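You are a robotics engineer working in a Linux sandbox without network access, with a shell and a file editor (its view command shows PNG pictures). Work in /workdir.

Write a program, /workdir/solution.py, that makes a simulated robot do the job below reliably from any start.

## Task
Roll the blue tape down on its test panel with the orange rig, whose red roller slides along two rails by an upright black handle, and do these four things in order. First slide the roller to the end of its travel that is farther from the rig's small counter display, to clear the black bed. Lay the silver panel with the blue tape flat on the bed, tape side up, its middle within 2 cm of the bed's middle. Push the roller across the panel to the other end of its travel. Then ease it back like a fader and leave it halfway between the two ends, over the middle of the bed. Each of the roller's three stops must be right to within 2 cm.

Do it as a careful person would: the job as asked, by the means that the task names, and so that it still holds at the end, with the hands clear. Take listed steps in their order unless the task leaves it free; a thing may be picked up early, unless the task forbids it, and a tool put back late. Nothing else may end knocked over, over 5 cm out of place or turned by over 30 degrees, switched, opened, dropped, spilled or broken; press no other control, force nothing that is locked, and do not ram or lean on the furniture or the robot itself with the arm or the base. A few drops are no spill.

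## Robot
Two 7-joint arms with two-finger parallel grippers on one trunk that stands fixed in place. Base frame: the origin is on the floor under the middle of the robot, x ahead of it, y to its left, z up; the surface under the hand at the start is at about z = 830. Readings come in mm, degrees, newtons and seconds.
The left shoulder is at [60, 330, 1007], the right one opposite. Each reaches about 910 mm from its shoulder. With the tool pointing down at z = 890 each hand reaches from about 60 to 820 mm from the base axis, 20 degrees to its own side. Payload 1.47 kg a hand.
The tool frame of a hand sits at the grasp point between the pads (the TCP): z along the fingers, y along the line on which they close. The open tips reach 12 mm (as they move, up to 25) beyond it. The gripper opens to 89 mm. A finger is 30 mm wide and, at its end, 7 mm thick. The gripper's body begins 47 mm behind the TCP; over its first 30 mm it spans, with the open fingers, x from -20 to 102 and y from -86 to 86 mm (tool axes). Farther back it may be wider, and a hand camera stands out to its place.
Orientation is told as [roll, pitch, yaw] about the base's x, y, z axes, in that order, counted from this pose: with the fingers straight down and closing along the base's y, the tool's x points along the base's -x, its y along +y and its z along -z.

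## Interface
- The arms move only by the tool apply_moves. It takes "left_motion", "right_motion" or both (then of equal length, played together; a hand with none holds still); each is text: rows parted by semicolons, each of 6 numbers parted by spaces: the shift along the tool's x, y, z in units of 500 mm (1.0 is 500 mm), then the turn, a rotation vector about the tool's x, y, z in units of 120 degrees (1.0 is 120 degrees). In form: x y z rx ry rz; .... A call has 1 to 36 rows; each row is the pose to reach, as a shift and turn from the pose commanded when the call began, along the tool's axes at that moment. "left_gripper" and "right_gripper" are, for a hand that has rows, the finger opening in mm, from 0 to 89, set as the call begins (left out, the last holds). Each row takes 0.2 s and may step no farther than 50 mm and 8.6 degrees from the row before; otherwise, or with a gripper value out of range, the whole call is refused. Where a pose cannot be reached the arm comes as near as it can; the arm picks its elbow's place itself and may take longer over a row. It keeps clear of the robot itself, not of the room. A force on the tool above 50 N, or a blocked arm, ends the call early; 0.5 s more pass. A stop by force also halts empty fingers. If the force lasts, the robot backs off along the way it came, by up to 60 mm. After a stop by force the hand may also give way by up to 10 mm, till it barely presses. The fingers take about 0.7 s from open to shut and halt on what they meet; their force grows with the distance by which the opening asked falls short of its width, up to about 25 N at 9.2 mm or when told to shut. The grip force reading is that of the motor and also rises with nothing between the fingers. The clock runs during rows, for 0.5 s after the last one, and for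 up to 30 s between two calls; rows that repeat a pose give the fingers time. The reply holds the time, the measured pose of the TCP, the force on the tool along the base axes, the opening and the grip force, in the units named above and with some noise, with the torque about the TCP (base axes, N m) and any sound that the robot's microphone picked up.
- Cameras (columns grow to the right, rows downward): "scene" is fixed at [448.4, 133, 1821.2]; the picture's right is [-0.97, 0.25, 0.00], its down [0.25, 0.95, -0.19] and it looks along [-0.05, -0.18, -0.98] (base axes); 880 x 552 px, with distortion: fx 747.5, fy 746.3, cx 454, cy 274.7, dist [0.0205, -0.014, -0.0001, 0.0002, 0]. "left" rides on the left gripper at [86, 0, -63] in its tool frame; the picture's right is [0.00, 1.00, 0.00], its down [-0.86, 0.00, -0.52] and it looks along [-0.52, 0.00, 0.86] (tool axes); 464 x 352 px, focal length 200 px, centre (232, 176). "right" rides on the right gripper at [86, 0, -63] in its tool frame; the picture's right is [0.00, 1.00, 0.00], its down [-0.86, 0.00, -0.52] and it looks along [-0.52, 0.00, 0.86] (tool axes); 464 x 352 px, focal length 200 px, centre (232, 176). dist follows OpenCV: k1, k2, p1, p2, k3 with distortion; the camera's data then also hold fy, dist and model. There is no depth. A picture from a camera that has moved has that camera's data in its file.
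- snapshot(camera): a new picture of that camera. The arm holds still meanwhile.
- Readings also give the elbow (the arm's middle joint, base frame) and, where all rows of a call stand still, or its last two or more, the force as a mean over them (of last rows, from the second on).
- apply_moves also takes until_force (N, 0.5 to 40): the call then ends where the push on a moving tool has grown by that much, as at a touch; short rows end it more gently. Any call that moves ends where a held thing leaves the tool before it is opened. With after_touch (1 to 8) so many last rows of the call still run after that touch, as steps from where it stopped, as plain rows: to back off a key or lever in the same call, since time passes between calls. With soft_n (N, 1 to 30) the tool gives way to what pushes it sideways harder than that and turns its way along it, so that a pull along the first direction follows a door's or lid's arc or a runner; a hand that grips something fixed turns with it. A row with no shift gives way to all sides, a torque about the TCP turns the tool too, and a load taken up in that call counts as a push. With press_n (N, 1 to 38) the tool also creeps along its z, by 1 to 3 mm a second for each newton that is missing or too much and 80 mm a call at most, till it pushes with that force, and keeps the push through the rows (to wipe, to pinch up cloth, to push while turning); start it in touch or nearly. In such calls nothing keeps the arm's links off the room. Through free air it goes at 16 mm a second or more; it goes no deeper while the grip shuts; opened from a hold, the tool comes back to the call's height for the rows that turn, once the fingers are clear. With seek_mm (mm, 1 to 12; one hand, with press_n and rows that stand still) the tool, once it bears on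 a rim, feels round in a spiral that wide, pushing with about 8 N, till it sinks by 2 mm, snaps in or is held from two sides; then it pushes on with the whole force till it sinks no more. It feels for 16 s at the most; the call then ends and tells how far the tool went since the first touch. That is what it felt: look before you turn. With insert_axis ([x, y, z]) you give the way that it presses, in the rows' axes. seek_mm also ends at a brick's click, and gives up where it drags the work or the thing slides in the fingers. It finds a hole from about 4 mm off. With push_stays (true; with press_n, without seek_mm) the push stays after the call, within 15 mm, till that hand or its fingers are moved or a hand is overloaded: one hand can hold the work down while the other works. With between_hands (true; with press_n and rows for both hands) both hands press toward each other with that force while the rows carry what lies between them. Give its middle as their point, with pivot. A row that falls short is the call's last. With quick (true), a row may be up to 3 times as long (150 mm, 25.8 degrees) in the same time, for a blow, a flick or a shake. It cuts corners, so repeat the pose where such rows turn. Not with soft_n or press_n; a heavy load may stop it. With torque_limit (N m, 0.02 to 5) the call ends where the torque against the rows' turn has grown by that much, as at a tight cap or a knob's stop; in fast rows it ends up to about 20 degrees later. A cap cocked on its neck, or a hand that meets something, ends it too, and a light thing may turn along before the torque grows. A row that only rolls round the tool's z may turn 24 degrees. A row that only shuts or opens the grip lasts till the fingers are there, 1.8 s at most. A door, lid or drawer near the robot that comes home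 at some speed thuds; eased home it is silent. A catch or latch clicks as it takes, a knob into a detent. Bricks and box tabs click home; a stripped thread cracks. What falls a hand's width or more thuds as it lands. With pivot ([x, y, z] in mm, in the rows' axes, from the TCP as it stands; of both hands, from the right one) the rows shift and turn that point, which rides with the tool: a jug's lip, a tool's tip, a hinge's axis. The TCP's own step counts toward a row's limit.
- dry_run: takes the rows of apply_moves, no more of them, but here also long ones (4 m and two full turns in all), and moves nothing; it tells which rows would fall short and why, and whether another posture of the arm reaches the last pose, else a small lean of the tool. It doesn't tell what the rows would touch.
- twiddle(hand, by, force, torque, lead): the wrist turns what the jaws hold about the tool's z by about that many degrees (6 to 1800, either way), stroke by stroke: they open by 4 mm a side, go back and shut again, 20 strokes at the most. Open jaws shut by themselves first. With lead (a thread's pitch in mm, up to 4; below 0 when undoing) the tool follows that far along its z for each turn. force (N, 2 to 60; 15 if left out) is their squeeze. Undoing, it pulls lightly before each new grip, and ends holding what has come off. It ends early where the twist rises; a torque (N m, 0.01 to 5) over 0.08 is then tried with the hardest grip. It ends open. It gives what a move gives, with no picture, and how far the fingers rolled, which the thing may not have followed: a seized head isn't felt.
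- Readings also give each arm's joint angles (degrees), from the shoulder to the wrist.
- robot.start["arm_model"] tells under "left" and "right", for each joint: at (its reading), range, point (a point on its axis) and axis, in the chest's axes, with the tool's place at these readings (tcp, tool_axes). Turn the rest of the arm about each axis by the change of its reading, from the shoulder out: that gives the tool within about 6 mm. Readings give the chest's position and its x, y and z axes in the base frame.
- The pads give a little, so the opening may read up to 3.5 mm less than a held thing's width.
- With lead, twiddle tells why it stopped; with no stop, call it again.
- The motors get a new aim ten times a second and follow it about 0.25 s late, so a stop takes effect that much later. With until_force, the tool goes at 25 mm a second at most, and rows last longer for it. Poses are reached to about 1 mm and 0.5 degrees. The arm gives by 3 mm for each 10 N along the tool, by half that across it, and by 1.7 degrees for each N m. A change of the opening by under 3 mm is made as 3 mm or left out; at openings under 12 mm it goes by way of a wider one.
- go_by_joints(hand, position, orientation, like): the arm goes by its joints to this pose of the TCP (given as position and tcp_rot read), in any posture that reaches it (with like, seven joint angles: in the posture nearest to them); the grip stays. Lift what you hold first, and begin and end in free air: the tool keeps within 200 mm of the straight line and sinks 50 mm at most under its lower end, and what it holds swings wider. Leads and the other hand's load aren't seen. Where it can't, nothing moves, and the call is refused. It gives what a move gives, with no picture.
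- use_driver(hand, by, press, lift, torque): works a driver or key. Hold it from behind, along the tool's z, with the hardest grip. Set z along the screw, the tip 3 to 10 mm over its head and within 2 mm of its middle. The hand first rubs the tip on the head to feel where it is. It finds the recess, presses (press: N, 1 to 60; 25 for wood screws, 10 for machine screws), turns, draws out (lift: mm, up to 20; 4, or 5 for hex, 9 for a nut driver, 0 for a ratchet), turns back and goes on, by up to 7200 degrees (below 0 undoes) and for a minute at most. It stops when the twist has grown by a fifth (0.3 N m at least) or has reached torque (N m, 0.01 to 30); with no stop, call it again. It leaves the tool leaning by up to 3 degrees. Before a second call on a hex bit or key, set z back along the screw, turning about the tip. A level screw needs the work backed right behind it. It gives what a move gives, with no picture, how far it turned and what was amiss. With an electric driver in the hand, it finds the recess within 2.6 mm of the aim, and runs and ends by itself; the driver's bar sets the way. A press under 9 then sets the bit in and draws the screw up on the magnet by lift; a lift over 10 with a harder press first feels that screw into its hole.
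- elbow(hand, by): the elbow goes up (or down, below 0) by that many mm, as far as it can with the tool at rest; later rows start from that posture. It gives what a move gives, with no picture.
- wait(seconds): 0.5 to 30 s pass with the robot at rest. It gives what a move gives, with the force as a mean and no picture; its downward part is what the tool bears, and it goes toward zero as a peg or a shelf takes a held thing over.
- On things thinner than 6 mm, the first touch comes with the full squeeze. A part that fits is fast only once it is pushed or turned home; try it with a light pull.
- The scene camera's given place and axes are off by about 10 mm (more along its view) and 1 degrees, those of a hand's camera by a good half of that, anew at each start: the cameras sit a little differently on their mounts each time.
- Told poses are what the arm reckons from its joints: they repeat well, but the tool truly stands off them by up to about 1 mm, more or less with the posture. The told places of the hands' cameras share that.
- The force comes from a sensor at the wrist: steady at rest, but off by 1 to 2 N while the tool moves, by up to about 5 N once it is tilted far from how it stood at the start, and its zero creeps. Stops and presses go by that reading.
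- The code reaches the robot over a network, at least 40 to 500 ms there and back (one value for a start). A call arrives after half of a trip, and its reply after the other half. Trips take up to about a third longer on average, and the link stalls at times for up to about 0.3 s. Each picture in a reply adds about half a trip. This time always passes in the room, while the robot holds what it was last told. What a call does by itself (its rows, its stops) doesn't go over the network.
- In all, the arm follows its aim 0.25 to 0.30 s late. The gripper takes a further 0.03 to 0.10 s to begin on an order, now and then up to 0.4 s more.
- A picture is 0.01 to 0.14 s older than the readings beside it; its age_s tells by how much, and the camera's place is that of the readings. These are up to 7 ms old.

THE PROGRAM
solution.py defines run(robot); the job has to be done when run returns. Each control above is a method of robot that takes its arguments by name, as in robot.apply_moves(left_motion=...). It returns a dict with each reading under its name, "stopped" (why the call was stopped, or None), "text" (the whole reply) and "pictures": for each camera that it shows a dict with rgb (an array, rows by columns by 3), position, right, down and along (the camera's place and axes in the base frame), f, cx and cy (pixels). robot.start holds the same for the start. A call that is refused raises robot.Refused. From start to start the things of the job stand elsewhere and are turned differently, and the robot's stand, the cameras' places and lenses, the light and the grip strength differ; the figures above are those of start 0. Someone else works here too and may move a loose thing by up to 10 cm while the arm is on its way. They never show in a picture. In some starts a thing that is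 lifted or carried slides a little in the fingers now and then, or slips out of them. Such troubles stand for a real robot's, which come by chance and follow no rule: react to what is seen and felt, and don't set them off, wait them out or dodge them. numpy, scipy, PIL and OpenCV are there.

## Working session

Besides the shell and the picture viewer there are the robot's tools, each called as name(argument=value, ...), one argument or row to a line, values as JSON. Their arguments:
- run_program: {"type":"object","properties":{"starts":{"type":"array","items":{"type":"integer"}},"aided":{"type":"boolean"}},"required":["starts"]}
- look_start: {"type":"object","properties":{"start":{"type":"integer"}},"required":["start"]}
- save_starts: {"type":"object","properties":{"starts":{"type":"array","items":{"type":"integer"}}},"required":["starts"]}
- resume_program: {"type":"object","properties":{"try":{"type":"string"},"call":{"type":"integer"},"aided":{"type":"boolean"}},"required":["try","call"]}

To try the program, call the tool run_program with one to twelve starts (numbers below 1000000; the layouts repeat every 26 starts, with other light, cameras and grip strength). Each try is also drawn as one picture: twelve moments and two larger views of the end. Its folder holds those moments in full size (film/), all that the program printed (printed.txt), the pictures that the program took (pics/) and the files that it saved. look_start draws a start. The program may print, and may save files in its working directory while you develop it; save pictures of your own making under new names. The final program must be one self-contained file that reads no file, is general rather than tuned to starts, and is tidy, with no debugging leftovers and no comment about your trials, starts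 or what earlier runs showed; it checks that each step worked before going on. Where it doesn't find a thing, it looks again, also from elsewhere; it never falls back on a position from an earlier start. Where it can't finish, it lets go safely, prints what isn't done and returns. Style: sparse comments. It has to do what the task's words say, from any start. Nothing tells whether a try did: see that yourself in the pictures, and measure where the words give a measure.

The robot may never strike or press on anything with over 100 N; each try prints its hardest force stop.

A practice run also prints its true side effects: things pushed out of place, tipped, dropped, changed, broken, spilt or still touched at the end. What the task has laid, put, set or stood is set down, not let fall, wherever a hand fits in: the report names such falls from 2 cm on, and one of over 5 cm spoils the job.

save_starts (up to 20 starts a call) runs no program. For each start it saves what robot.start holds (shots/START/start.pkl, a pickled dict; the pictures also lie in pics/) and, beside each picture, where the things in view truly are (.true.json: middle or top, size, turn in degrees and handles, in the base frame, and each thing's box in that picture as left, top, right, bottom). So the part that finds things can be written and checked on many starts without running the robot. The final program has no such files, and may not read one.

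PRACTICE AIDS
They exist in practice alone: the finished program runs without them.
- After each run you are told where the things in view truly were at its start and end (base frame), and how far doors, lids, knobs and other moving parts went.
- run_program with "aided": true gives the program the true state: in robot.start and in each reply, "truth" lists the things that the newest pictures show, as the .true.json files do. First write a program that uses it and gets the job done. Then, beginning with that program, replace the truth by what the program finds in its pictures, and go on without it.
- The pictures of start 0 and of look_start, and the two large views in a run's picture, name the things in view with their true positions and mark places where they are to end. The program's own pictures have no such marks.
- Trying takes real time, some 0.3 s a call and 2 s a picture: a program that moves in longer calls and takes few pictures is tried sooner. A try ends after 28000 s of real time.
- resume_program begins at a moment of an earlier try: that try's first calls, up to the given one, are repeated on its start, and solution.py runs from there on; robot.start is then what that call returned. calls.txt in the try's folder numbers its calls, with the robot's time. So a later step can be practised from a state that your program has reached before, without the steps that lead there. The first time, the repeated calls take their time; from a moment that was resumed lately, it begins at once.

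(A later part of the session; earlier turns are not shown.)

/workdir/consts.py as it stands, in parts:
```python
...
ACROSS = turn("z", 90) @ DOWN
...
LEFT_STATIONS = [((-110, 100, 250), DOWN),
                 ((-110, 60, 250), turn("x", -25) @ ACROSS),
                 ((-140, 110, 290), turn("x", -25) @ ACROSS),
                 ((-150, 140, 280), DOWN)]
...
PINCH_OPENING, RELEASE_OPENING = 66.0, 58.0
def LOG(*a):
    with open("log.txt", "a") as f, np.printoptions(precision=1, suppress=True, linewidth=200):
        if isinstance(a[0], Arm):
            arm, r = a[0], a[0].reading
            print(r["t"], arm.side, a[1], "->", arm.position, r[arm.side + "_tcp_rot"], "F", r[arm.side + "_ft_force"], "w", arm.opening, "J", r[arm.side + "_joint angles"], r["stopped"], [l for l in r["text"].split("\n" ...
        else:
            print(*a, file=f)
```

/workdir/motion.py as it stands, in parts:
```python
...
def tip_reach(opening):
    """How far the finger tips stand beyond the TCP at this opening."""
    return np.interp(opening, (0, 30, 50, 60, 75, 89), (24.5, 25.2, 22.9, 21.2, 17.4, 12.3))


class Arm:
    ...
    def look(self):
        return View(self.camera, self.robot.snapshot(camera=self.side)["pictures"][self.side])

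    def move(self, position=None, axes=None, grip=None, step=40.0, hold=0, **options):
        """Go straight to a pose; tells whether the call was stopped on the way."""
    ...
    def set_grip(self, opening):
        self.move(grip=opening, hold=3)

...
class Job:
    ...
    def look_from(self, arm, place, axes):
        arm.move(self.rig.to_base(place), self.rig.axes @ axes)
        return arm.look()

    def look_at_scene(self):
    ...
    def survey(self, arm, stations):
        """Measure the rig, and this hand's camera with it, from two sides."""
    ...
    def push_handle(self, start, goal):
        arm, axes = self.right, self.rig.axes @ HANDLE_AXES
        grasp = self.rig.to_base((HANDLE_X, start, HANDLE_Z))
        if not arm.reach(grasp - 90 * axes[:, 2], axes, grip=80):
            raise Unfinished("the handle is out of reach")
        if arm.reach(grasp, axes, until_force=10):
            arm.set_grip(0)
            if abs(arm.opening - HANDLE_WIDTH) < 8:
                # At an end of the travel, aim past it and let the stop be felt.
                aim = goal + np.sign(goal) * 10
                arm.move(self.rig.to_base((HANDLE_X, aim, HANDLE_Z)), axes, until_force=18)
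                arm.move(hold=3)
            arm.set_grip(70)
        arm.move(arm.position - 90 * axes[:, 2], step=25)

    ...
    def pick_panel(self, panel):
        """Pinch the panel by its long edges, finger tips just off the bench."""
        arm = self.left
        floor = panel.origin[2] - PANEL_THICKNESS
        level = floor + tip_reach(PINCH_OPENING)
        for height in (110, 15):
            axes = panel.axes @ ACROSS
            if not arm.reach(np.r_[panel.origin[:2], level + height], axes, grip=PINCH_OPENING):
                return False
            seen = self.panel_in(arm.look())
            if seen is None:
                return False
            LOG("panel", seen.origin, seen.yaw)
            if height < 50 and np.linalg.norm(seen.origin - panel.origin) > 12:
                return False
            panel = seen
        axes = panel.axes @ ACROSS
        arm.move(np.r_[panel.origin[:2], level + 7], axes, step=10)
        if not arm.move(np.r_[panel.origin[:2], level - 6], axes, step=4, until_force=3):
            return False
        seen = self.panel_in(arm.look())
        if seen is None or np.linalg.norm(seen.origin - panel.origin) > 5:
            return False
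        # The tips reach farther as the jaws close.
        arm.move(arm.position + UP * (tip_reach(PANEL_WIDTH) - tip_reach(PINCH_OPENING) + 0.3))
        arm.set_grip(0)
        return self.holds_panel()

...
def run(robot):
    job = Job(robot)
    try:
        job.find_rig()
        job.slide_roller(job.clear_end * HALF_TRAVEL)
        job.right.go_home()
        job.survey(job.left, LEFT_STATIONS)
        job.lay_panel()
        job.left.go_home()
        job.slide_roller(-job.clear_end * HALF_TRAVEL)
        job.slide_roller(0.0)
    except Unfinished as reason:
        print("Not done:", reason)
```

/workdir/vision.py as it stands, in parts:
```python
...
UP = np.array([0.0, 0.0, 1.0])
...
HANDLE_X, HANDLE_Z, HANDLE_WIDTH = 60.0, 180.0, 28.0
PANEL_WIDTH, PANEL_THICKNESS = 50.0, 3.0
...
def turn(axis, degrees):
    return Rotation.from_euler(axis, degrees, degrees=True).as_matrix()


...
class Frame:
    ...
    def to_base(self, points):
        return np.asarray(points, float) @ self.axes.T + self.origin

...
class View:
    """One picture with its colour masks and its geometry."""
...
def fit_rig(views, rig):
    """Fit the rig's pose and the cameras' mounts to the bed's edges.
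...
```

```bash
cd /workdir; ls runs; cat runs/009_start4/log.txt | cut -c1-260; cat runs/009_start4/printed.txt; ls runs/009_start4
```

```text
003_start0
004_start0
005_start0
008_start108
008_start11
008_start121
008_start135
008_start17
008_start4
009_start108
009_start4
009_start6
010_start6
2.7 left [ 360.  300. 1180.] -> [ 360.4  299.6 1179.6] [0.0, -0.1, 0.0] F [-0.1, 0.1, 0.1] w 88.8 J [28.3, -30.6, -14.0, 108.7, -7.3, 101.0, -165.2] None []
4.5 right [ 330. -380. 1180.] -> [ 330.  -380.2 1179.3] [0.0, 0.0, -0.1] F [-0.1, -0.1, 0.1] w 88.8 J [62.0, -50.5, -33.2, 109.5, -27.3, 113.4, -152.1] None []
7.6 right [ 520. -160. 1115.] -> [ 519.5 -158.4 1115.6] [4.5, 24.7, -78.9] F [0.0, 0.3, 0.1] w 88.8 J [65.4, -4.4, -54.0, 99.8, 21.4, 78.6, -92.3] None []
10.7 right [ 520. -130. 1105.] -> [ 520.4 -130.6 1105. ] [-0.1, 0.0, 0.0] F [0.3, 0.2, 0.3] w 88.8 J [69.8, 8.0, -50.9, 87.9, 6.1, 87.0, -161.1] None []
survey [ 628.9 -132.   855. ] -0.15164643356625176 [97, 100, 100, 100] [-1.6 -1.7 -3.1 -0.1  0.1  0.3]
11.8 right [ 508.8 -151.7 1105. ] -> [ 508.7 -152.7 1104.5] [0.1, -0.2, -0.2] F [0.2, 0.0, 0.0] w 88.8 J [71.1, 1.8, -50.5, 93.1, 1.4, 85.6, -159.2] None []
the counter -1
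12.7 right [ 508.8 -151.7 1105. ] -> [ 508.3 -151.3 1105.7] [0.0, -0.2, -0.2] F [0.0, -0.1, -0.1] w 88.8 J [71.1, 1.9, -50.4, 92.8, 1.4, 85.8, -159.1] None []
the roller -49.5
14.3 right [ 643.7 -181.5 1112.9] -> [ 644.6 -181.8 1113.1] [-0.1, -29.7, -0.2] F [0.2, 0.3, -0.1] w 79.9 J [65.4, 4.6, -50.6, 100.6, -5.9, 48.0, -161.1] None []
18.5 right [ 688.7 -181.6 1035. ] -> [ 688.6 -181.3 1034.6] [0.1, -30.1, 0.1] F [0.1, 0.1, -0.6] w 79.9 J [58.0, 17.9, -48.1, 101.5, 10.0, 37.0, -171.8] None []
20.4 right None -> [ 688.5 -181.  1034.2] [0.0, -30.1, 0.2] F [-0.2, -0.3, -0.6] w 28.0 J [58.0, 18.0, -48.1, 101.5, 10.0, 37.0, -171.7] None []
28.1 right [ 689.2   -2.1 1035. ] -> [ 689.3  -10.8 1033.7] [-0.5, -29.5, -0.5] F [-8.3, -12.2, -0.5] w 28.0 J [62.9, 34.6, -45.0, 79.0, 12.2, 48.8, -156.2] None []
29.5 right None -> [ 689.3  -10.8 1033.7] [-0.5, -29.5, -0.5] F [-8.3, -12.1, -0.6] w 28.0 J [62.9, 34.6, -45.0, 79.0, 12.1, 48.8, -156.2] None []
32.2 right None -> [ 689.4  -10.6 1034. ] [-0.5, -29.6, -0.5] F [0.2, 0.1, -0.5] w 70.0 J [62.8, 34.4, -44.8, 79.1, 12.0, 48.7, -156.1] None []
33.6 right [ 644.4  -10.5 1111.9] -> [ 644.    -2.7 1112. ] [-0.2, -30.0, -0.1] F [-0.3, 0.5, -0.9] w 70.0 J [69.4, 25.3, -47.2, 78.9, 4.4, 56.6, -151.9] None []
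35.4 right [ 508.8 -151.7 1105. ] -> [ 508.7 -151.  1105.1] [0.4, -0.1, -0.3] F [-0.3, 0.3, 0.0] w 70.0 J [70.0, 2.0, -49.6, 92.8, 1.8, 85.7, -159.3] None []
the roller 119.5
36.3 right [ 508.7 -151.  1110. ] -> [ 509.1 -151.6 1110.6] [0.3, 0.1, -0.4] F [0.0, 0.1, -0.1] w 70.0 J [69.7, 2.5, -49.6, 91.5, 2.2, 86.9, -159.6] None []
38.5 right [ 330. -380. 1180.] -> [ 329.1 -379.9 1180.1] [-0.1, -0.3, 0.1] F [-0.2, 0.2, 0.3] w 88.8 J [57.7, -48.8, -32.0, 110.0, -25.6, 111.7, -154.9] None []
41.9 left [ 519.1  -31.7 1105. ] -> [ 518.3  -30.6 1106.1] [-0.1, -0.1, 0.0] F [0.3, -0.2, 0.0] w 88.8 J [38.3, 24.9, -0.2, 61.0, 0.1, 94.1, -141.8] None []
45.0 left [ 519.   -71.7 1105. ] -> [ 519.4  -71.1 1103.7] [0.4, 24.9, 89.7] F [0.0, 0.0, 0.4] w 88.8 J [38.1, 14.9, -5.3, 81.9, 23.7, 71.0, -62.6] None []
survey [ 629.2 -131.8  855. ] -0.1860028082927433 [97, 100, 100, 100, 86, 87] [-2.4  1.8 -5.4  0.1 -1.   0. ]
47.3 left [ 499.6   -1.4 1105. ] -> [ 499.6   -2.5 1105.9] [0.0, 15.0, 90.1] F [0.0, -0.3, 0.4] w 88.8 J [38.0, 7.8, -6.7, 87.8, 14.0, 76.9, -60.9] None []
panel [611.  212.1 833. ] 0.6582877039909363
49.5 left [611.  212.1 959.7] -> [611.7 212.3 958.6] [-0.1, 0.0, 90.5] F [0.1, -0.2, -0.5] w 65.9 J [28.5, 19.3, -19.3, 94.7, 6.8, 67.0, -82.0] None []
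panel [607.6 212.4 833. ] 0.6660472750663757
50.8 left [607.6 212.4 864.7] -> [607.4 211.7 865.2] [-0.2, -0.1, 90.5] F [0.1, 0.0, 0.3] w 65.9 J [27.5, 24.1, -17.3, 103.8, 8.6, 53.3, -83.0] None []
panel [607.7 211.7 833. ] 0.24266140162944794
51.9 left [607.7 211.7 856.7] -> [607.5 211.5 856.9] [0.2, 0.1, 90.4] F [0.0, -0.2, 0.0] w 65.9 J [27.1, 25.0, -16.9, 103.8, 9.1, 52.8, -83.5] None []
53.4 left [607.7 211.7 843.7] -> [608.4 211.8 850. ] [0.2, 0.1, 90.5] F [-0.5, 0.0, 1.2] w 65.9 J [26.8, 25.7, -16.6, 104.0, 9.2, 51.9, -83.5] stopped in row 4 (left hand): the force on the tool changed by as much as was asked; the commanded pose now lies on t
54.2 left [608.4 211.8 853.5] -> [608.4 211.7 853. ] [0.2, 0.1, 90.5] F [-0.1, 0.0, 0.1] w 65.9 J [26.8, 25.4, -16.7, 103.8, 9.2, 52.3, -83.5] None []
56.0 left None -> [608.1 211.6 853.1] [0.2, 0.1, 90.5] F [-0.1, 0.0, 0.4] w 50.0 J [26.8, 25.3, -16.7, 103.9, 9.1, 52.2, -83.5] None []
57.4 left [608.1 211.6 863.1] -> [608.1 212.6 863.3] [0.1, 0.2, 90.5] F [0.0, -0.2, -1.4] w 50.0 J [26.8, 24.4, -16.8, 103.4, 8.7, 53.5, -83.3] None []
59.5 left [502.3 211.9 863.1] -> [502.2 211.3 862.8] [-0.1, -0.1, 89.4] F [0.0, -0.2, -1.3] w 50.0 J [31.2, 6.1, -16.3, 128.4, 2.2, 45.7, -77.1] None []
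63.7 left [ 501.2 -131.4  863.1] -> [ 502.3 -131.2  862.7] [0.0, -0.3, 90.1] F [0.1, -0.3, -1.5] w 50.0 J [49.8, 39.1, -5.0, 79.0, 3.4, 62.3, -45.6] None []
held [-129.5    1.5  -12.2] -0.23126220703125
65.0 left [ 501.2 -132.7  887.9] -> [ 501.4 -133.   887.1] [-0.1, 0.2, 89.6] F [0.0, -0.2, -1.7] w 50.0 J [49.7, 37.4, -4.7, 77.7, 3.2, 64.8, -45.8] None []
66.8 left [ 594.2 -133.   887.9] -> [ 594.6 -132.6  888.2] [-0.1, 0.2, 90.2] F [0.2, 0.0, -1.6] w 50.0 J [42.3, 60.0, -4.1, 38.4, 3.6, 81.5, -50.1] None []
68.2 left [ 609.3 -133.1  890.8] -> [ 608.8 -133.2  891. ] [-12.2, -0.3, 89.7] F [0.2, -0.3, -1.2] w 50.0 J [47.2, 49.3, -8.3, 59.9, -2.3, 62.2, -47.1] None []
69.4 left [ 624.3 -133.1  888.8] -> [ 624.4 -133.2  889.2] [-12.3, 0.2, 89.7] F [0.0, -0.2, -1.2] w 50.0 J [45.7, 52.6, -7.9, 54.6, -1.9, 63.6, -48.1] None []
70.6 left [ 624.4 -133.2  875.2] -> [ 624.7 -133.   883.8] [-12.3, 0.1, 89.8] F [0.3, -0.4, 0.3] w 50.0 J [45.6, 53.0, -7.8, 54.8, -1.9, 63.1, -48.1] stopped in row 3 (left hand): the force on the tool changed by as much as was asked; the commanded pose now li
72.2 left None -> [ 624.7 -133.1  883.8] [-12.3, 0.1, 89.7] F [0.0, -0.2, 0.1] w 57.5 J [45.6, 53.0, -7.8, 54.8, -1.9, 63.1, -48.1] None []
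73.5 left [ 616.7 -133.1  895.8] -> [ 616.  -132.9  895.4] [-12.3, 0.1, 89.8] F [0.0, 0.1, 0.0] w 57.5 J [46.3, 50.4, -7.8, 57.5, -2.2, 63.1, -47.6] None []
75.5 left [ 579.2 -133.   985. ] -> [ 579.  -132.6  984.1] [-12.3, 0.1, 89.7] F [0.0, -0.2, -0.1] w 57.5 J [48.6, 40.8, -7.5, 59.1, -3.6, 71.3, -46.0] None []
77.2 left [ 499.6   -1.4 1105. ] -> [ 499.3   -0.9 1105.5] [-0.3, 15.1, 89.5] F [0.1, -0.1, 0.6] w 57.5 J [36.3, 7.4, -4.9, 88.3, 13.8, 76.6, -61.3] None []
panel [ 628.6 -134.6  858. ] -0.6014785766601562
78.1 left [ 499.3   -0.9 1110. ] -> [ 499.5   -1.  1108.9] [-0.2, 15.0, 89.6] F [0.2, -0.3, 0.3] w 57.5 J [36.2, 7.6, -4.9, 87.4, 13.7, 77.3, -61.1] None []
81.9 left [ 360.  300. 1180.] -> [ 358.5  299.  1181.3] [-0.1, -0.2, 0.2] F [0.0, -0.2, 0.1] w 88.3 J [36.7, -32.2, -18.8, 108.5, -10.1, 101.8, -161.4] None []
84.3 right [ 509.2 -151.4 1105. ] -> [ 509.4 -150.7 1104. ] [0.1, 0.2, -0.2] F [-0.1, 0.3, 0.1] w 88.8 J [72.3, 2.7, -52.1, 92.5, 2.2, 86.0, -159.7] None []
the roller 119.0
86.0 right [ 644.6  -12.8 1112.9] -> [ 645.1  -13.8 1112.4] [-0.6, -29.7, 0.0] F [-0.1, 0.0, -0.5] w 79.9 J [70.5, 25.1, -49.5, 79.8, 5.6, 56.7, -153.5] None []
90.2 right [ 689.6  -13.  1035. ] -> [ 689.7  -12.  1035.2] [0.5, -30.4, -0.4] F [0.0, 0.4, -0.5] w 79.9 J [63.4, 33.6, -45.2, 80.9, 12.6, 46.6, -157.0] None []
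92.2 right None -> [ 689.6  -12.2 1035.5] [0.4, -30.4, -0.3] F [-1.2, 1.4, -0.6] w 28.0 J [63.4, 33.5, -45.2, 80.9, 12.6, 46.6, -157.1] None []
102.8 right [ 688.8 -262.  1035. ] -> [ 689.4 -251.2 1035.6] [0.3, -30.0, 0.1] F [4.1, 12.5, 1.5] w 28.0 J [36.1, 11.4, -30.2, 105.1, 3.7, 35.2, -174.7] None []
104.2 right None -> [ 689.4 -251.2 1035.6] [0.4, -30.0, 0.1] F [4.2, 12.4, 1.4] w 28.0 J [36.0, 11.4, -30.1, 105.1, 3.8, 35.2, -174.8] None []
106.8 right None -> [ 689.9 -251.3 1035.7] [0.3, -29.9, 0.1] F [0.1, 0.2, -0.5] w 69.6 J [36.0, 11.6, -30.1, 104.8, 3.8, 35.4, -174.7] None []
108.4 right [ 644.9 -251.2 1113.6] -> [ 643.2 -261.5 1112.6] [0.3, -29.9, -0.4] F [0.1, 0.1, -0.6] w 69.6 J [37.8, -0.9, -29.8, 105.4, -6.1, 45.8, -168.6] None []
110.0 right [ 509.2 -151.4 1105. ] -> [ 509.9 -150.9 1104.7] [-0.4, 0.0, -0.3] F [0.2, 0.2, 0.0] w 69.6 J [43.0, 2.0, -21.6, 92.1, 0.3, 86.2, -158.3] None []
the roller -118.5
110.9 right [ 509.2 -151.4 1105. ] -> [ 508.9 -151.7 1105. ] [0.3, -0.1, 0.2] F [0.0, 0.1, 0.1] w 69.6 J [42.9, 1.3, -21.7, 92.9, 0.8, 85.7, -159.1] None []
the roller -118.5
113.4 right [ 643.8 -250.3 1112.9] -> [ 644.1 -250.  1112.9] [-0.2, -29.8, -0.3] F [0.1, 0.1, -0.6] w 79.7 J [35.7, -0.2, -26.4, 104.6, -7.0, 46.4, -166.9] None []
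117.7 right [ 688.8 -250.5 1035. ] -> [ 688.2 -250.6 1034.5] [0.0, -30.1, -0.4] F [0.0, 0.1, -0.5] w 79.7 J [36.7, 11.3, -30.6, 105.5, 2.6, 34.9, -173.1] None []
119.8 right None -> [ 688.1 -250.6 1034.3] [0.0, -30.1, -0.4] F [0.0, -0.2, -0.4] w 28.0 J [36.8, 11.3, -30.6, 105.5, 2.5, 34.9, -173.1] None []
125.2 right [ 689.2 -132.  1035. ] -> [ 688.7 -131.3 1034.3] [-0.2, -29.8, -0.1] F [-4.0, -1.4, -0.5] w 28.0 J [43.4, 17.5, -26.8, 96.8, -3.3, 39.3, -158.1] None []
126.6 right None -> [ 688.8 -131.1 1034.3] [-0.1, -29.8, 0.0] F [-3.1, -0.8, -0.5] w 28.0 J [43.4, 17.5, -26.7, 96.8, -3.2, 39.3, -158.4] None []
129.2 right None -> [ 689.2 -133.3 1035.6] [-0.1, -29.9, 0.1] F [0.1, 0.1, -0.6] w 70.0 J [43.1, 17.3, -26.7, 96.9, -3.1, 39.2, -158.7] None []
130.8 right [ 644.2 -133.2 1113.5] -> [ 644.4 -133.  1113.6] [-0.1, -29.9, 0.1] F [0.1, 0.1, -0.6] w 70.0 J [46.3, 6.7, -26.2, 96.7, -9.8, 49.6, -154.5] None []
132.2 right [ 509.2 -151.4 1105. ] -> [ 508.8 -150.8 1104.3] [0.1, 0.0, 0.2] F [0.4, 0.1, -0.2] w 70.0 J [44.9, 1.5, -23.6, 92.8, 0.7, 85.7, -158.9] None []
the roller -0.5
calls.txt
film
film.png
log.txt
pics
printed.txt
solution.py
```

View /workdir/start0/pics/000_scene.png

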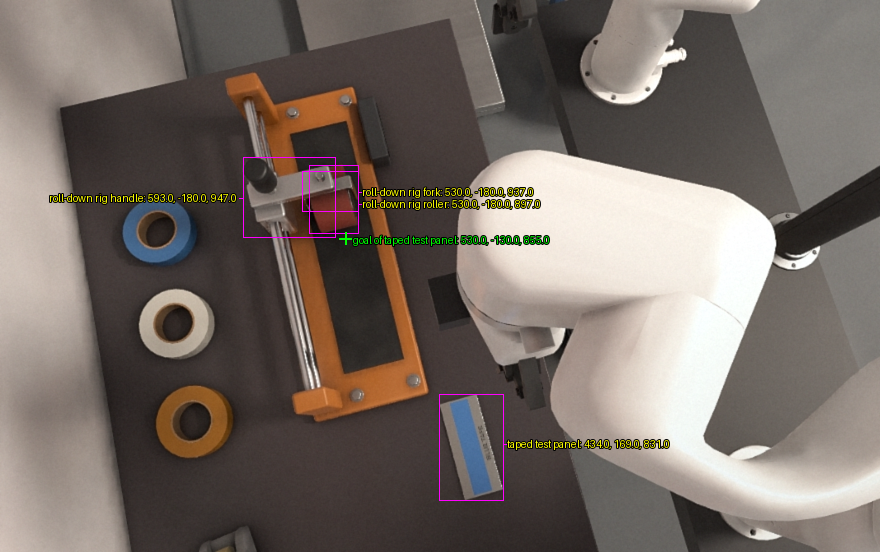

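```bash
cd /workdir; cp motion.py my/motion_v1.py; cp consts.py my/consts_v1.py
python3 - <<'E'
s=open('motion.py').read()
s=s.replace('''        # The tips reach farther as the jaws close.
        arm.move(arm.position + UP * (tip_reach(PANEL_WIDTH) - tip_reach(PINCH_OPENING) + 0.3))
        arm.set_grip(0)
''','''        arm.move(grip=0, hold=2, press_n=2)
''')
s=s.replace('''                aim = goal + np.sign(goal) * 10
                arm.move(self.rig.to_base((HANDLE_X, aim, HANDLE_Z)), axes, until_force=18)
                arm.move(hold=3)
''','''                aim = goal + np.sign(goal) * 22
                arm.move(self.rig.to_base((HANDLE_X, aim, HANDLE_Z)), axes, until_force=14)
''')
s=s.replace('''        arm.move(self.rig.to_base(place), self.rig.axes @ axes)
        return arm.look()
''','''        position, axes = self.rig.to_base(place), self.rig.axes @ axes
        if np.linalg.norm(position - arm.position) > 5 or not np.allclose(axes, arm.axes, atol=0.05):
            arm.move(position, axes)
        return arm.look()
''')
s=s.replace('''        job.survey(job.left, LEFT_STATIONS)
''','''        job.survey(job.left, LEFT_STATIONS)
        job.views.append(job.look_from(job.left, (-140, 70, 110), turn("x", -20) @ ACROSS))
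        job.rig, support = fit_rig(job.views, job.rig)
        LOG("near", job.rig.origin, job.rig.yaw, support, job.left.camera.mount)
''')
s=s.replace('''        return View(self.camera, self.robot.snapshot(camera=self.side)["pictures"][self.side])
''','''        reply = self.robot.snapshot(camera=self.side)
        LOG("truth", [(t.get("name"), t.get("middle", t.get("top")), t.get("turn")) for t in reply.get("truth", []) if "taped" in str(t.get("name"))] if isinstance(reply.get("truth"), list) else reply.get("truth"))
        return View(self.camera, reply["pictures"][self.side])
''')
open('motion.py','w').write(s)
E
cat vision.py consts.py motion.py > solution.py; python3 -c "
import json,glob
f=sorted(glob.glob('shots/4/pics/*.true.json'))[0]; print(open(f).read()[:1500])"; grep -n truth lib_explore.py my/*.py | head
```

```text
{"time_s": 0.0, "things": [{"name": "roll-down rig handle", "centre": [693.0, -180.0, 947.0], "handles": [[690.0, -180.0, 1030.0]], "moves": "slides", "axis": [0.0, -1.0, 0.0], "now": 170.0, "shut_open": [0.0, 240.0], "box": [107, 235, 134, 260]}, {"name": "taped test panel", "centre": [610.0, 212.0, 831.0], "size": [125.0, 50.0, 3.0], "yaw": -89.0, "tilt": 0, "foot_top_z": [830.0, 833.0], "box": [266, 186, 316, 202]}, {"name": "roll-down rig bed", "top": [630.0, -130.0, 855.0], "size": [132.0, 64.0], "yaw": -90.0}, {"name": "roll-down rig fork", "centre": [630.0, -180.0, 937.0], "moves": "slides", "axis": [0.0, 0.0, 1.0], "now": -0.0, "shut_open": [0.0, 12.0], "box": [110, 204, 134, 250]}]}
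```

```bash
cd /workdir; python3 - <<'E'
s=open('motion.py').read()
a=s.index('        LOG("truth"'); b=s.index('\n',a)
s=s[:a]+'        LOG("truth", [(t["centre"], t["yaw"], t["tilt"]) for t in reply.get("truth", []) if t["name"] == "taped test panel"])'+s[b:]
open('motion.py','w').write(s)
E
cat vision.py consts.py motion.py > solution.py; python3 -c "import solution"
```

```text
(no output)
```

run_program(
  starts=[0,1,2,3,5,6,7,8,9,10,11,12],
  aided=true,
)

```text
start 0: the program ran to its end; ended at 121 s after 70 calls; force stops 0; side effects: none; picture: runs/011_start0/film.png
truly, at the start (base frame, mm): roll-down rig handle middle [593.0, -180.0, 947.0], slid to 170.0 (shut 0.0, open 240.0); taped test panel middle [434.0, 169.0, 831.0], turned -89.0 degrees; roll-down rig bed top [530.0, -130.0, 855.0], turned -90.0 degrees; roll-down rig fork middle [530.0, -180.0, 937.0], slid to -0.0 (shut 0.0, open 12.0); roll-down rig roller middle [530.0, -180.0, 897.0], turned to -0.0 degrees (shut 0.0, open 360.0)
truly, at the end (base frame, mm): roll-down rig handle middle [593.0, -128.0, 947.0], slid to 118.1 (shut 0.0, open 240.0); taped test panel middle [530.0, -131.0, 856.0], turned -90.0 degrees; roll-down rig bed top [530.0, -130.0, 855.0], turned -90.0 degrees; roll-down rig fork middle [530.0, -128.0, 938.0], slid to 1.0 (shut 0.0, open 12.0); roll-down rig roller middle [530.0, -128.0, 898.0], turned to 104.7 degrees (shut 0.0, open 360.0); taped test panel middle [543.0, 500.0, 831.0], turned -90.0 degrees; tape roll middle [770.0, -210.0, 842.0], turned -85.0 degrees; tape roll middle [770.0, -80.0, 842.0], turned -90.0 degrees
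truly, parts that move: roll-down rig handle slides from 0 (shut) to 240 (open) mm: 170 at the start, -0 to 240 on the way, 118.1 at the end; roll-down rig fork slides from 0 (shut) to 12 (open) mm: -0 at the start, -0 to 1 on the way, 1 at the end; roll-down rig roller turns from 0 (shut) to 360 (open) degrees: -0 at the start, -0 to 211 on the way, 104.7 at the end; second goods-in bench drawer slides from 0 (shut) to 360 (open) mm: 0 at the start, 0 to 0 on the way, 0 at the end; first goods-in bench drawer slides from 0 (shut) to 360 (open) mm: 0 at the start, 0 to 0 on the way, 0 at the end

start 1: the program ran to its end; ended at 123 s after 70 calls; force stops 0; side effects: none; picture: runs/011_start1/film.png
truly, at the start (base frame, mm): roll-down rig handle middle [543.0, -130.0, 947.0], slid to 170.0 (shut 0.0, open 240.0); taped test panel middle [396.0, 232.0, 831.0], turned -89.0 degrees; roll-down rig bed top [480.0, -80.0, 855.0], turned -90.0 degrees; roll-down rig fork middle [480.0, -130.0, 937.0], slid to -0.0 (shut 0.0, open 12.0); roll-down rig roller middle [480.0, -130.0, 897.0], turned to -0.0 degrees (shut 0.0, open 360.0)
truly, at the end (base frame, mm): roll-down rig handle middle [543.0, -79.0, 947.0], slid to 118.6 (shut 0.0, open 240.0); taped test panel middle [479.0, -82.0, 856.0], turned -90.0 degrees; roll-down rig bed top [480.0, -80.0, 855.0], turned -90.0 degrees; roll-down rig fork middle [480.0, -79.0, 938.0], slid to 1.0 (shut 0.0, open 12.0); roll-down rig roller middle [480.0, -79.0, 898.0], turned to 103.8 degrees (shut 0.0, open 360.0)
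truly, parts that move: roll-down rig handle slides from 0 (shut) to 240 (open) mm: 170 at the start, -0 to 240 on the way, 118.6 at the end; roll-down rig fork slides from 0 (shut) to 12 (open) mm: -0 at the start, -0 to 1 on the way, 1 at the end; roll-down rig roller turns from 0 (shut) to 360 (open) degrees: -0 at the start, -0 to 210.2 on the way, 103.8 at the end; second goods-in bench drawer slides from 0 (shut) to 360 (open) mm: 0 at the start, 0 to 0 on the way, 0 at the end; first goods-in bench drawer slides from 0 (shut) to 360 (open) mm: 0 at the start, 0 to 0 on the way, 0 at the end

start 2: the program ran to its end; ended at 102 s after 73 calls; force stops 1, the hardest at 50 N; side effects: none; picture: runs/011_start2/film.png
truly, at the start (base frame, mm): roll-down rig handle middle [593.0, -180.0, 947.0], slid to 170.0 (shut 0.0, open 240.0); taped test panel middle [389.0, 183.0, 831.0], turned -89.0 degrees; roll-down rig bed top [530.0, -130.0, 855.0], turned -90.0 degrees; roll-down rig fork middle [530.0, -180.0, 937.0], slid to -0.0 (shut 0.0, open 12.0); roll-down rig roller middle [530.0, -180.0, 897.0], turned to -0.0 degrees (shut 0.0, open 360.0)
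truly, at the end (base frame, mm): roll-down rig handle middle [593.0, -10.0, 947.0], slid to -0.0 (shut 0.0, open 240.0); taped test panel middle [444.0, -128.0, 831.0], turned -90.0 degrees; roll-down rig bed top [530.0, -130.0, 855.0], turned -90.0 degrees; roll-down rig fork middle [530.0, -10.0, 937.0], slid to -0.0 (shut 0.0, open 12.0); roll-down rig roller middle [530.0, -10.0, 897.0], turned to -0.0 degrees (shut 0.0, open 360.0); second goods-in bench drawer middle [490.0, -175.0, 659.0], slid to 0.0 (shut 0.0, open 360.0); tape roll middle [770.0, -80.0, 842.0], turned -90.0 degrees; tape roll middle [770.0, -210.0, 842.0], turned -85.0 degrees; tape roll middle [770.0, 50.0, 842.0], turned -95.0 degrees
truly, parts that move: roll-down rig handle slides from 0 (shut) to 240 (open) mm: 170 at the start, -0 to 170 on the way, -0 at the end; roll-down rig fork slides from 0 (shut) to 12 (open) mm: -0 at the start, -0 to -0 on the way, -0 at the end; roll-down rig roller turns from 0 (shut) to 360 (open) degrees: -0 at the start, -0 to -0 on the way, -0 at the end; bench vice jaw slides from 0 (shut) to 80 (open) mm: 0 at the start, 0 to 0 on the way, 0 at the end; second goods-in bench drawer slides from 0 (shut) to 360 (open) mm: 0 at the start, 0 to 0 on the way, 0 at the end; first goods-in bench drawer slides from 0 (shut) to 360 (open) mm: 0 at the start, 0 to 0 on the way, 0 at the end
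Not done: the panel could not be laid on the bed

start 3: the program ran to its end; ended at 156 s after 86 calls; force stops 0; side effects: none; picture: runs/011_start3/film.png
truly, at the start (base frame, mm): roll-down rig handle middle [593.0, -180.0, 947.0], slid to 170.0 (shut 0.0, open 240.0); taped test panel middle [492.0, 253.0, 831.0], turned -89.0 degrees; roll-down rig bed top [530.0, -130.0, 855.0], turned -90.0 degrees; roll-down rig fork middle [530.0, -180.0, 937.0], slid to -0.0 (shut 0.0, open 12.0); roll-down rig roller middle [530.0, -180.0, 897.0], turned to -0.0 degrees (shut 0.0, open 360.0)
truly, at the end (base frame, mm): roll-down rig handle middle [593.0, -129.0, 947.0], slid to 118.8 (shut 0.0, open 240.0); taped test panel middle [530.0, -129.0, 856.0], turned -90.0 degrees; roll-down rig bed top [530.0, -130.0, 855.0], turned -90.0 degrees; roll-down rig fork middle [530.0, -129.0, 938.0], slid to 1.0 (shut 0.0, open 12.0); roll-down rig roller middle [530.0, -129.0, 898.0], turned to 108.0 degrees (shut 0.0, open 360.0); bench vice jaw middle [355.0, 630.0, 900.0], slid to 0.0 (shut 0.0, open 80.0); taped test panel middle [530.0, 500.0, 831.0], turned -90.0 degrees; tape roll middle [770.0, -210.0, 842.0], turned -85.0 degrees
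truly, parts that move: roll-down rig handle slides from 0 (shut) to 240 (open) mm: 170 at the start, -0 to 240 on the way, 118.8 at the end; roll-down rig fork slides from 0 (shut) to 12 (open) mm: -0 at the start, -0 to 1 on the way, 1 at the end; roll-down rig roller turns from 0 (shut) to 360 (open) degrees: -0 at the start, -0 to 211.7 on the way, 108 at the end; bench vice jaw slides from 0 (shut) to 80 (open) mm: 0 at the start, 0 to 0 on the way, 0 at the end; second goods-in bench drawer slides from 0 (shut) to 360 (open) mm: 0 at the start, 0 to 0 on the way, 0 at the end; bench vice screw bar turns from 0 (shut) to 200 (open) degrees: 0 at the start, 0 to 0 on the way, 0 at the end

start 5: the program ran to its end; ended at 133 s after 70 calls; force stops 0; side effects: none; picture: runs/011_start5/film.png
truly, at the start (base frame, mm): roll-down rig handle middle [593.0, -230.0, 947.0], slid to 170.0 (shut 0.0, open 240.0); taped test panel middle [436.0, 119.0, 831.0], turned -89.0 degrees; roll-down rig bed top [530.0, -180.0, 855.0], turned -90.0 degrees; roll-down rig fork middle [530.0, -230.0, 937.0], slid to -0.0 (shut 0.0, open 12.0); roll-down rig roller middle [530.0, -230.0, 897.0], turned to -0.0 degrees (shut 0.0, open 360.0)
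truly, at the end (base frame, mm): roll-down rig handle middle [593.0, -179.0, 947.0], slid to 118.9 (shut 0.0, open 240.0); taped test panel middle [529.0, -178.0, 856.0], turned -90.0 degrees; roll-down rig bed top [530.0, -180.0, 855.0], turned -90.0 degrees; roll-down rig fork middle [530.0, -179.0, 938.0], slid to 1.0 (shut 0.0, open 12.0); roll-down rig roller middle [530.0, -179.0, 898.0], turned to 108.3 degrees (shut 0.0, open 360.0); bench vice jaw middle [355.0, 580.0, 900.0], slid to 0.0 (shut 0.0, open 80.0); bench vice screw bar middle [280.0, 580.0, 876.0], turned to 0.0 degrees (shut 0.0, open 200.0); taped test panel middle [577.0, 450.0, 831.0], turned -90.0 degrees
truly, parts that move: roll-down rig handle slides from 0 (shut) to 240 (open) mm: 170 at the start, -0 to 240 on the way, 118.9 at the end; roll-down rig fork slides from 0 (shut) to 12 (open) mm: -0 at the start, -0 to 1 on the way, 1 at the end; roll-down rig roller turns from 0 (shut) to 360 (open) degrees: -0 at the start, -0 to 209.9 on the way, 108.3 at the end; bench vice jaw slides from 0 (shut) to 80 (open) mm: 0 at the start, 0 to 0 on the way, 0 at the end; bench vice screw bar turns from 0 (shut) to 200 (open) degrees: 0 at the start, 0 to 0 on the way, 0 at the end; second goods-in bench drawer slides from 0 (shut) to 360 (open) mm: 0 at the start, 0 to 0 on the way, 0 at the end

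start 6: the program ran to its end; ended at 126 s after 70 calls; force stops 0; side effects: none; picture: runs/011_start6/film.png
truly, at the start (base frame, mm): roll-down rig handle middle [593.0, -180.0, 947.0], slid to 170.0 (shut 0.0, open 240.0); taped test panel middle [445.0, 133.0, 831.0], turned -90.0 degrees; roll-down rig bed top [530.0, -130.0, 855.0], turned -90.0 degrees; roll-down rig fork middle [530.0, -180.0, 937.0], slid to -0.0 (shut 0.0, open 12.0); roll-down rig roller middle [530.0, -180.0, 897.0], turned to -0.0 degrees (shut 0.0, open 360.0)
truly, at the end (base frame, mm): roll-down rig handle middle [593.0, -131.0, 947.0], slid to 120.9 (shut 0.0, open 240.0); taped test panel middle [531.0, -132.0, 856.0], turned -90.0 degrees; roll-down rig bed top [530.0, -130.0, 855.0], turned -90.0 degrees; roll-down rig fork middle [530.0, -131.0, 938.0], slid to 1.0 (shut 0.0, open 12.0); roll-down rig roller middle [530.0, -131.0, 898.0], turned to 107.4 degrees (shut 0.0, open 360.0); tape roll middle [770.0, -210.0, 842.0], turned -85.0 degrees
truly, parts that move: roll-down rig handle slides from 0 (shut) to 240 (open) mm: 170 at the start, -0 to 240 on the way, 120.9 at the end; roll-down rig fork slides from 0 (shut) to 12 (open) mm: -0 at the start, -0 to 1 on the way, 1 at the end; roll-down rig roller turns from 0 (shut) to 360 (open) degrees: -0 at the start, -0 to 212.1 on the way, 107.4 at the end; second goods-in bench drawer slides from 0 (shut) to 360 (open) mm: 0 at the start, 0 to 0 on the way, 0 at the end; first goods-in bench drawer slides from 0 (shut) to 360 (open) mm: 0 at the start, 0 to 0 on the way, 0 at the end

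start 7: the program ran to its end; ended at 122 s after 70 calls; force stops 0; side effects: none; picture: runs/011_start7/film.png
truly, at the start (base frame, mm): roll-down rig handle middle [543.0, -180.0, 947.0], slid to 170.0 (shut 0.0, open 240.0); taped test panel middle [399.0, 214.0, 831.0], turned -89.0 degrees; roll-down rig bed top [480.0, -130.0, 855.0], turned -90.0 degrees; roll-down rig fork middle [480.0, -180.0, 937.0], slid to -0.0 (shut 0.0, open 12.0); roll-down rig roller middle [480.0, -180.0, 897.0], turned to -0.0 degrees (shut 0.0, open 360.0)
truly, at the end (base frame, mm): roll-down rig handle middle [543.0, -129.0, 947.0], slid to 119.1 (shut 0.0, open 240.0); taped test panel middle [479.0, -130.0, 856.0], turned -90.0 degrees; roll-down rig bed top [480.0, -130.0, 855.0], turned -90.0 degrees; roll-down rig fork middle [480.0, -129.0, 938.0], slid to 1.0 (shut 0.0, open 12.0); roll-down rig roller middle [480.0, -129.0, 898.0], turned to 107.5 degrees (shut 0.0, open 360.0)
truly, parts that move: roll-down rig handle slides from 0 (shut) to 240 (open) mm: 170 at the start, -0 to 240 on the way, 119.1 at the end; roll-down rig fork slides from 0 (shut) to 12 (open) mm: -0 at the start, -0 to 1 on the way, 1 at the end; roll-down rig roller turns from 0 (shut) to 360 (open) degrees: -0 at the start, -0 to 210.4 on the way, 107.5 at the end; second goods-in bench drawer slides from 0 (shut) to 360 (open) mm: 0 at the start, 0 to 0 on the way, 0 at the end; first goods-in bench drawer slides from 0 (shut) to 360 (open) mm: 0 at the start, 0 to 0 on the way, 0 at the end; bench vice jaw slides from 0 (shut) to 80 (open) mm: 0 at the start, 0 to 0 on the way, 0 at the end

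start 8: the program ran to its end; ended at 116 s after 70 calls; force stops 0; side effects: none; picture: runs/011_start8/film.png
truly, at the start (base frame, mm): roll-down rig handle middle [593.0, -180.0, 947.0], slid to 170.0 (shut 0.0, open 240.0); taped test panel middle [415.0, 252.0, 831.0], turned -89.0 degrees; roll-down rig bed top [530.0, -130.0, 855.0], turned -90.0 degrees; roll-down rig fork middle [530.0, -180.0, 937.0], slid to -0.0 (shut 0.0, open 12.0); roll-down rig roller middle [530.0, -180.0, 897.0], turned to -0.0 degrees (shut 0.0, open 360.0)
truly, at the end (base frame, mm): roll-down rig handle middle [593.0, -128.0, 947.0], slid to 117.9 (shut 0.0, open 240.0); taped test panel middle [532.0, -131.0, 856.0], turned -89.0 degrees; roll-down rig bed top [530.0, -130.0, 855.0], turned -90.0 degrees; roll-down rig fork middle [530.0, -128.0, 938.0], slid to 0.9 (shut 0.0, open 12.0); roll-down rig roller middle [530.0, -128.0, 898.0], turned to 106.0 degrees (shut 0.0, open 360.0); taped test panel middle [529.0, 500.0, 831.0], turned -90.0 degrees
truly, parts that move: roll-down rig handle slides from 0 (shut) to 240 (open) mm: 170 at the start, -0 to 240 on the way, 117.9 at the end; roll-down rig fork slides from 0 (shut) to 12 (open) mm: -0 at the start, -0 to 0.9 on the way, 0.9 at the end; roll-down rig roller turns from 0 (shut) to 360 (open) degrees: -0 at the start, -0 to 213.4 on the way, 106 at the end; bench vice jaw slides from 0 (shut) to 80 (open) mm: 0 at the start, 0 to 0 on the way, 0 at the end; second goods-in bench drawer slides from 0 (shut) to 360 (open) mm: 0 at the start, 0 to 0 on the way, 0 at the end; first goods-in bench drawer slides from 0 (shut) to 360 (open) mm: 0 at the start, 0 to 0 on the way, 0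 at the end; bench vice screw bar turns from 0 (shut) to 200 (open) degrees: 0 at the start, 0 to 0 on the way, 0 at the end

start 9: the program ran to its end; ended at 140 s after 77 calls; force stops 0; side effects: none; picture: runs/011_start9/film.png
truly, at the start (base frame, mm): roll-down rig handle middle [643.0, -130.0, 947.0], slid to 170.0 (shut 0.0, open 240.0); taped test panel middle [520.0, 224.0, 831.0], turned -89.0 degrees; roll-down rig bed top [580.0, -80.0, 855.0], turned -90.0 degrees; roll-down rig fork middle [580.0, -130.0, 937.0], slid to -0.0 (shut 0.0, open 12.0); roll-down rig roller middle [580.0, -130.0, 897.0], turned to -0.0 degrees (shut 0.0, open 360.0)
truly, at the end (base frame, mm): roll-down rig handle middle [643.0, -79.0, 947.0], slid to 119.1 (shut 0.0, open 240.0); taped test panel middle [580.0, -81.0, 856.0], turned -90.0 degrees; roll-down rig bed top [580.0, -80.0, 855.0], turned -90.0 degrees; roll-down rig fork middle [580.0, -79.0, 938.0], slid to 1.0 (shut 0.0, open 12.0); roll-down rig roller middle [580.0, -79.0, 898.0], turned to 107.7 degrees (shut 0.0, open 360.0); tape roll middle [820.0, -160.0, 842.0], turned -85.0 degrees
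truly, parts that move: roll-down rig handle slides from 0 (shut) to 240 (open) mm: 170 at the start, -0 to 240 on the way, 119.1 at the end; roll-down rig fork slides from 0 (shut) to 12 (open) mm: -0 at the start, -0 to 1 on the way, 1 at the end; roll-down rig roller turns from 0 (shut) to 360 (open) degrees: -0 at the start, -0 to 212.7 on the way, 107.7 at the end; second goods-in bench drawer slides from 0 (shut) to 360 (open) mm: 0 at the start, 0 to 0 on the way, 0 at the end; first goods-in bench drawer slides from 0 (shut) to 360 (open) mm: 0 at the start, 0 to 0 on the way, 0 at the end

start 10: the program ran to its end; ended at 120 s after 70 calls; force stops 0; side effects: none; picture: runs/011_start10/film.png
truly, at the start (base frame, mm): roll-down rig handle middle [543.0, -180.0, 947.0], slid to 170.0 (shut 0.0, open 240.0); taped test panel middle [391.0, 218.0, 831.0], turned -89.0 degrees; roll-down rig bed top [480.0, -130.0, 855.0], turned -90.0 degrees; roll-down rig fork middle [480.0, -180.0, 937.0], slid to -0.0 (shut 0.0, open 12.0); roll-down rig roller middle [480.0, -180.0, 897.0], turned to -0.0 degrees (shut 0.0, open 360.0)
truly, at the end (base frame, mm): roll-down rig handle middle [543.0, -129.0, 947.0], slid to 118.6 (shut 0.0, open 240.0); taped test panel middle [482.0, -134.0, 856.0], turned -89.0 degrees; roll-down rig bed top [480.0, -130.0, 855.0], turned -90.0 degrees; roll-down rig fork middle [480.0, -129.0, 938.0], slid to 0.9 (shut 0.0, open 12.0); roll-down rig roller middle [480.0, -129.0, 898.0], turned to 100.6 degrees (shut 0.0, open 360.0); tape roll middle [720.0, -210.0, 842.0], turned -85.0 degrees
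truly, parts that move: roll-down rig handle slides from 0 (shut) to 240 (open) mm: 170 at the start, -0 to 240 on the way, 118.6 at the end; roll-down rig fork slides from 0 (shut) to 12 (open) mm: -0 at the start, -0 to 0.9 on the way, 0.9 at the end; roll-down rig roller turns from 0 (shut) to 360 (open) degrees: -0 at the start, -0 to 210.1 on the way, 100.6 at the end; bench vice jaw slides from 0 (shut) to 80 (open) mm: 0 at the start, 0 to 0 on the way, 0 at the end

start 11: the program ran to its end; ended at 119 s after 69 calls; force stops 0; side effects: none; picture: runs/011_start11/film.png
truly, at the start (base frame, mm): roll-down rig handle middle [543.0, -130.0, 947.0], slid to 170.0 (shut 0.0, open 240.0); taped test panel middle [366.0, 258.0, 831.0], turned -89.0 degrees; roll-down rig bed top [480.0, -80.0, 855.0], turned -90.0 degrees; roll-down rig fork middle [480.0, -130.0, 937.0], slid to -0.0 (shut 0.0, open 12.0); roll-down rig roller middle [480.0, -130.0, 897.0], turned to -0.0 degrees (shut 0.0, open 360.0)
truly, at the end (base frame, mm): roll-down rig handle middle [543.0, -79.0, 947.0], slid to 119.3 (shut 0.0, open 240.0); taped test panel middle [480.0, -81.0, 856.0], turned -90.0 degrees; roll-down rig bed top [480.0, -80.0, 855.0], turned -90.0 degrees; roll-down rig fork middle [480.0, -79.0, 938.0], slid to 1.0 (shut 0.0, open 12.0); roll-down rig roller middle [480.0, -79.0, 898.0], turned to 105.5 degrees (shut 0.0, open 360.0)
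truly, parts that move: roll-down rig handle slides from 0 (shut) to 240 (open) mm: 170 at the start, -0 to 240 on the way, 119.3 at the end; roll-down rig fork slides from 0 (shut) to 12 (open) mm: -0 at the start, -0 to 1 on the way, 1 at the end; roll-down rig roller turns from 0 (shut) to 360 (open) degrees: -0 at the start, -0 to 210.7 on the way, 105.5 at the end; second goods-in bench drawer slides from 0 (shut) to 360 (open) mm: 0 at the start, 0 to 0 on the way, 0 at the end; first goods-in bench drawer slides from 0 (shut) to 360 (open) mm: 0 at the start, 0 to 0 on the way, 0 at the end; bench vice jaw slides from 0 (shut) to 80 (open) mm: 0 at the start, 0 to 0 on the way, 0 at the end; bench vice screw bar turns from 0 (shut) to 200 (open) degrees: 0 at the start, 0 to 0 on the way, 0 at the end

start 12: the program ran to its end; ended at 127 s after 70 calls; force stops 0; side effects: none; picture: runs/011_start12/film.png
truly, at the start (base frame, mm): roll-down rig handle middle [593.0, -130.0, 947.0], slid to 170.0 (shut 0.0, open 240.0); taped test panel middle [511.0, 228.0, 831.0], turned -89.0 degrees; roll-down rig bed top [530.0, -80.0, 855.0], turned -90.0 degrees; roll-down rig fork middle [530.0, -130.0, 937.0], slid to -0.0 (shut 0.0, open 12.0); roll-down rig roller middle [530.0, -130.0, 897.0], turned to -0.0 degrees (shut 0.0, open 360.0)
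truly, at the end (base frame, mm): roll-down rig handle middle [593.0, -78.0, 947.0], slid to 117.9 (shut 0.0, open 240.0); taped test panel middle [529.0, -79.0, 856.0], turned -90.0 degrees; roll-down rig bed top [530.0, -80.0, 855.0], turned -90.0 degrees; roll-down rig fork middle [530.0, -78.0, 938.0], slid to 1.0 (shut 0.0, open 12.0); roll-down rig roller middle [530.0, -78.0, 898.0], turned to 108.5 degrees (shut 0.0, open 360.0)
truly, parts that move: roll-down rig handle slides from 0 (shut) to 240 (open) mm: 170 at the start, -0 to 240 on the way, 117.9 at the end; roll-down rig fork slides from 0 (shut) to 12 (open) mm: -0 at the start, -0 to 1 on the way, 1 at the end; roll-down rig roller turns from 0 (shut) to 360 (open) degrees: -0 at the start, -0 to 212.5 on the way, 108.5 at the end; second goods-in bench drawer slides from 0 (shut) to 360 (open) mm: 0 at the start, 0 to 0 on the way, 0 at the end; first goods-in bench drawer slides from 0 (shut) to 360 (open) mm: 0 at the start, 0 to 0 on the way, 0 at the end
```

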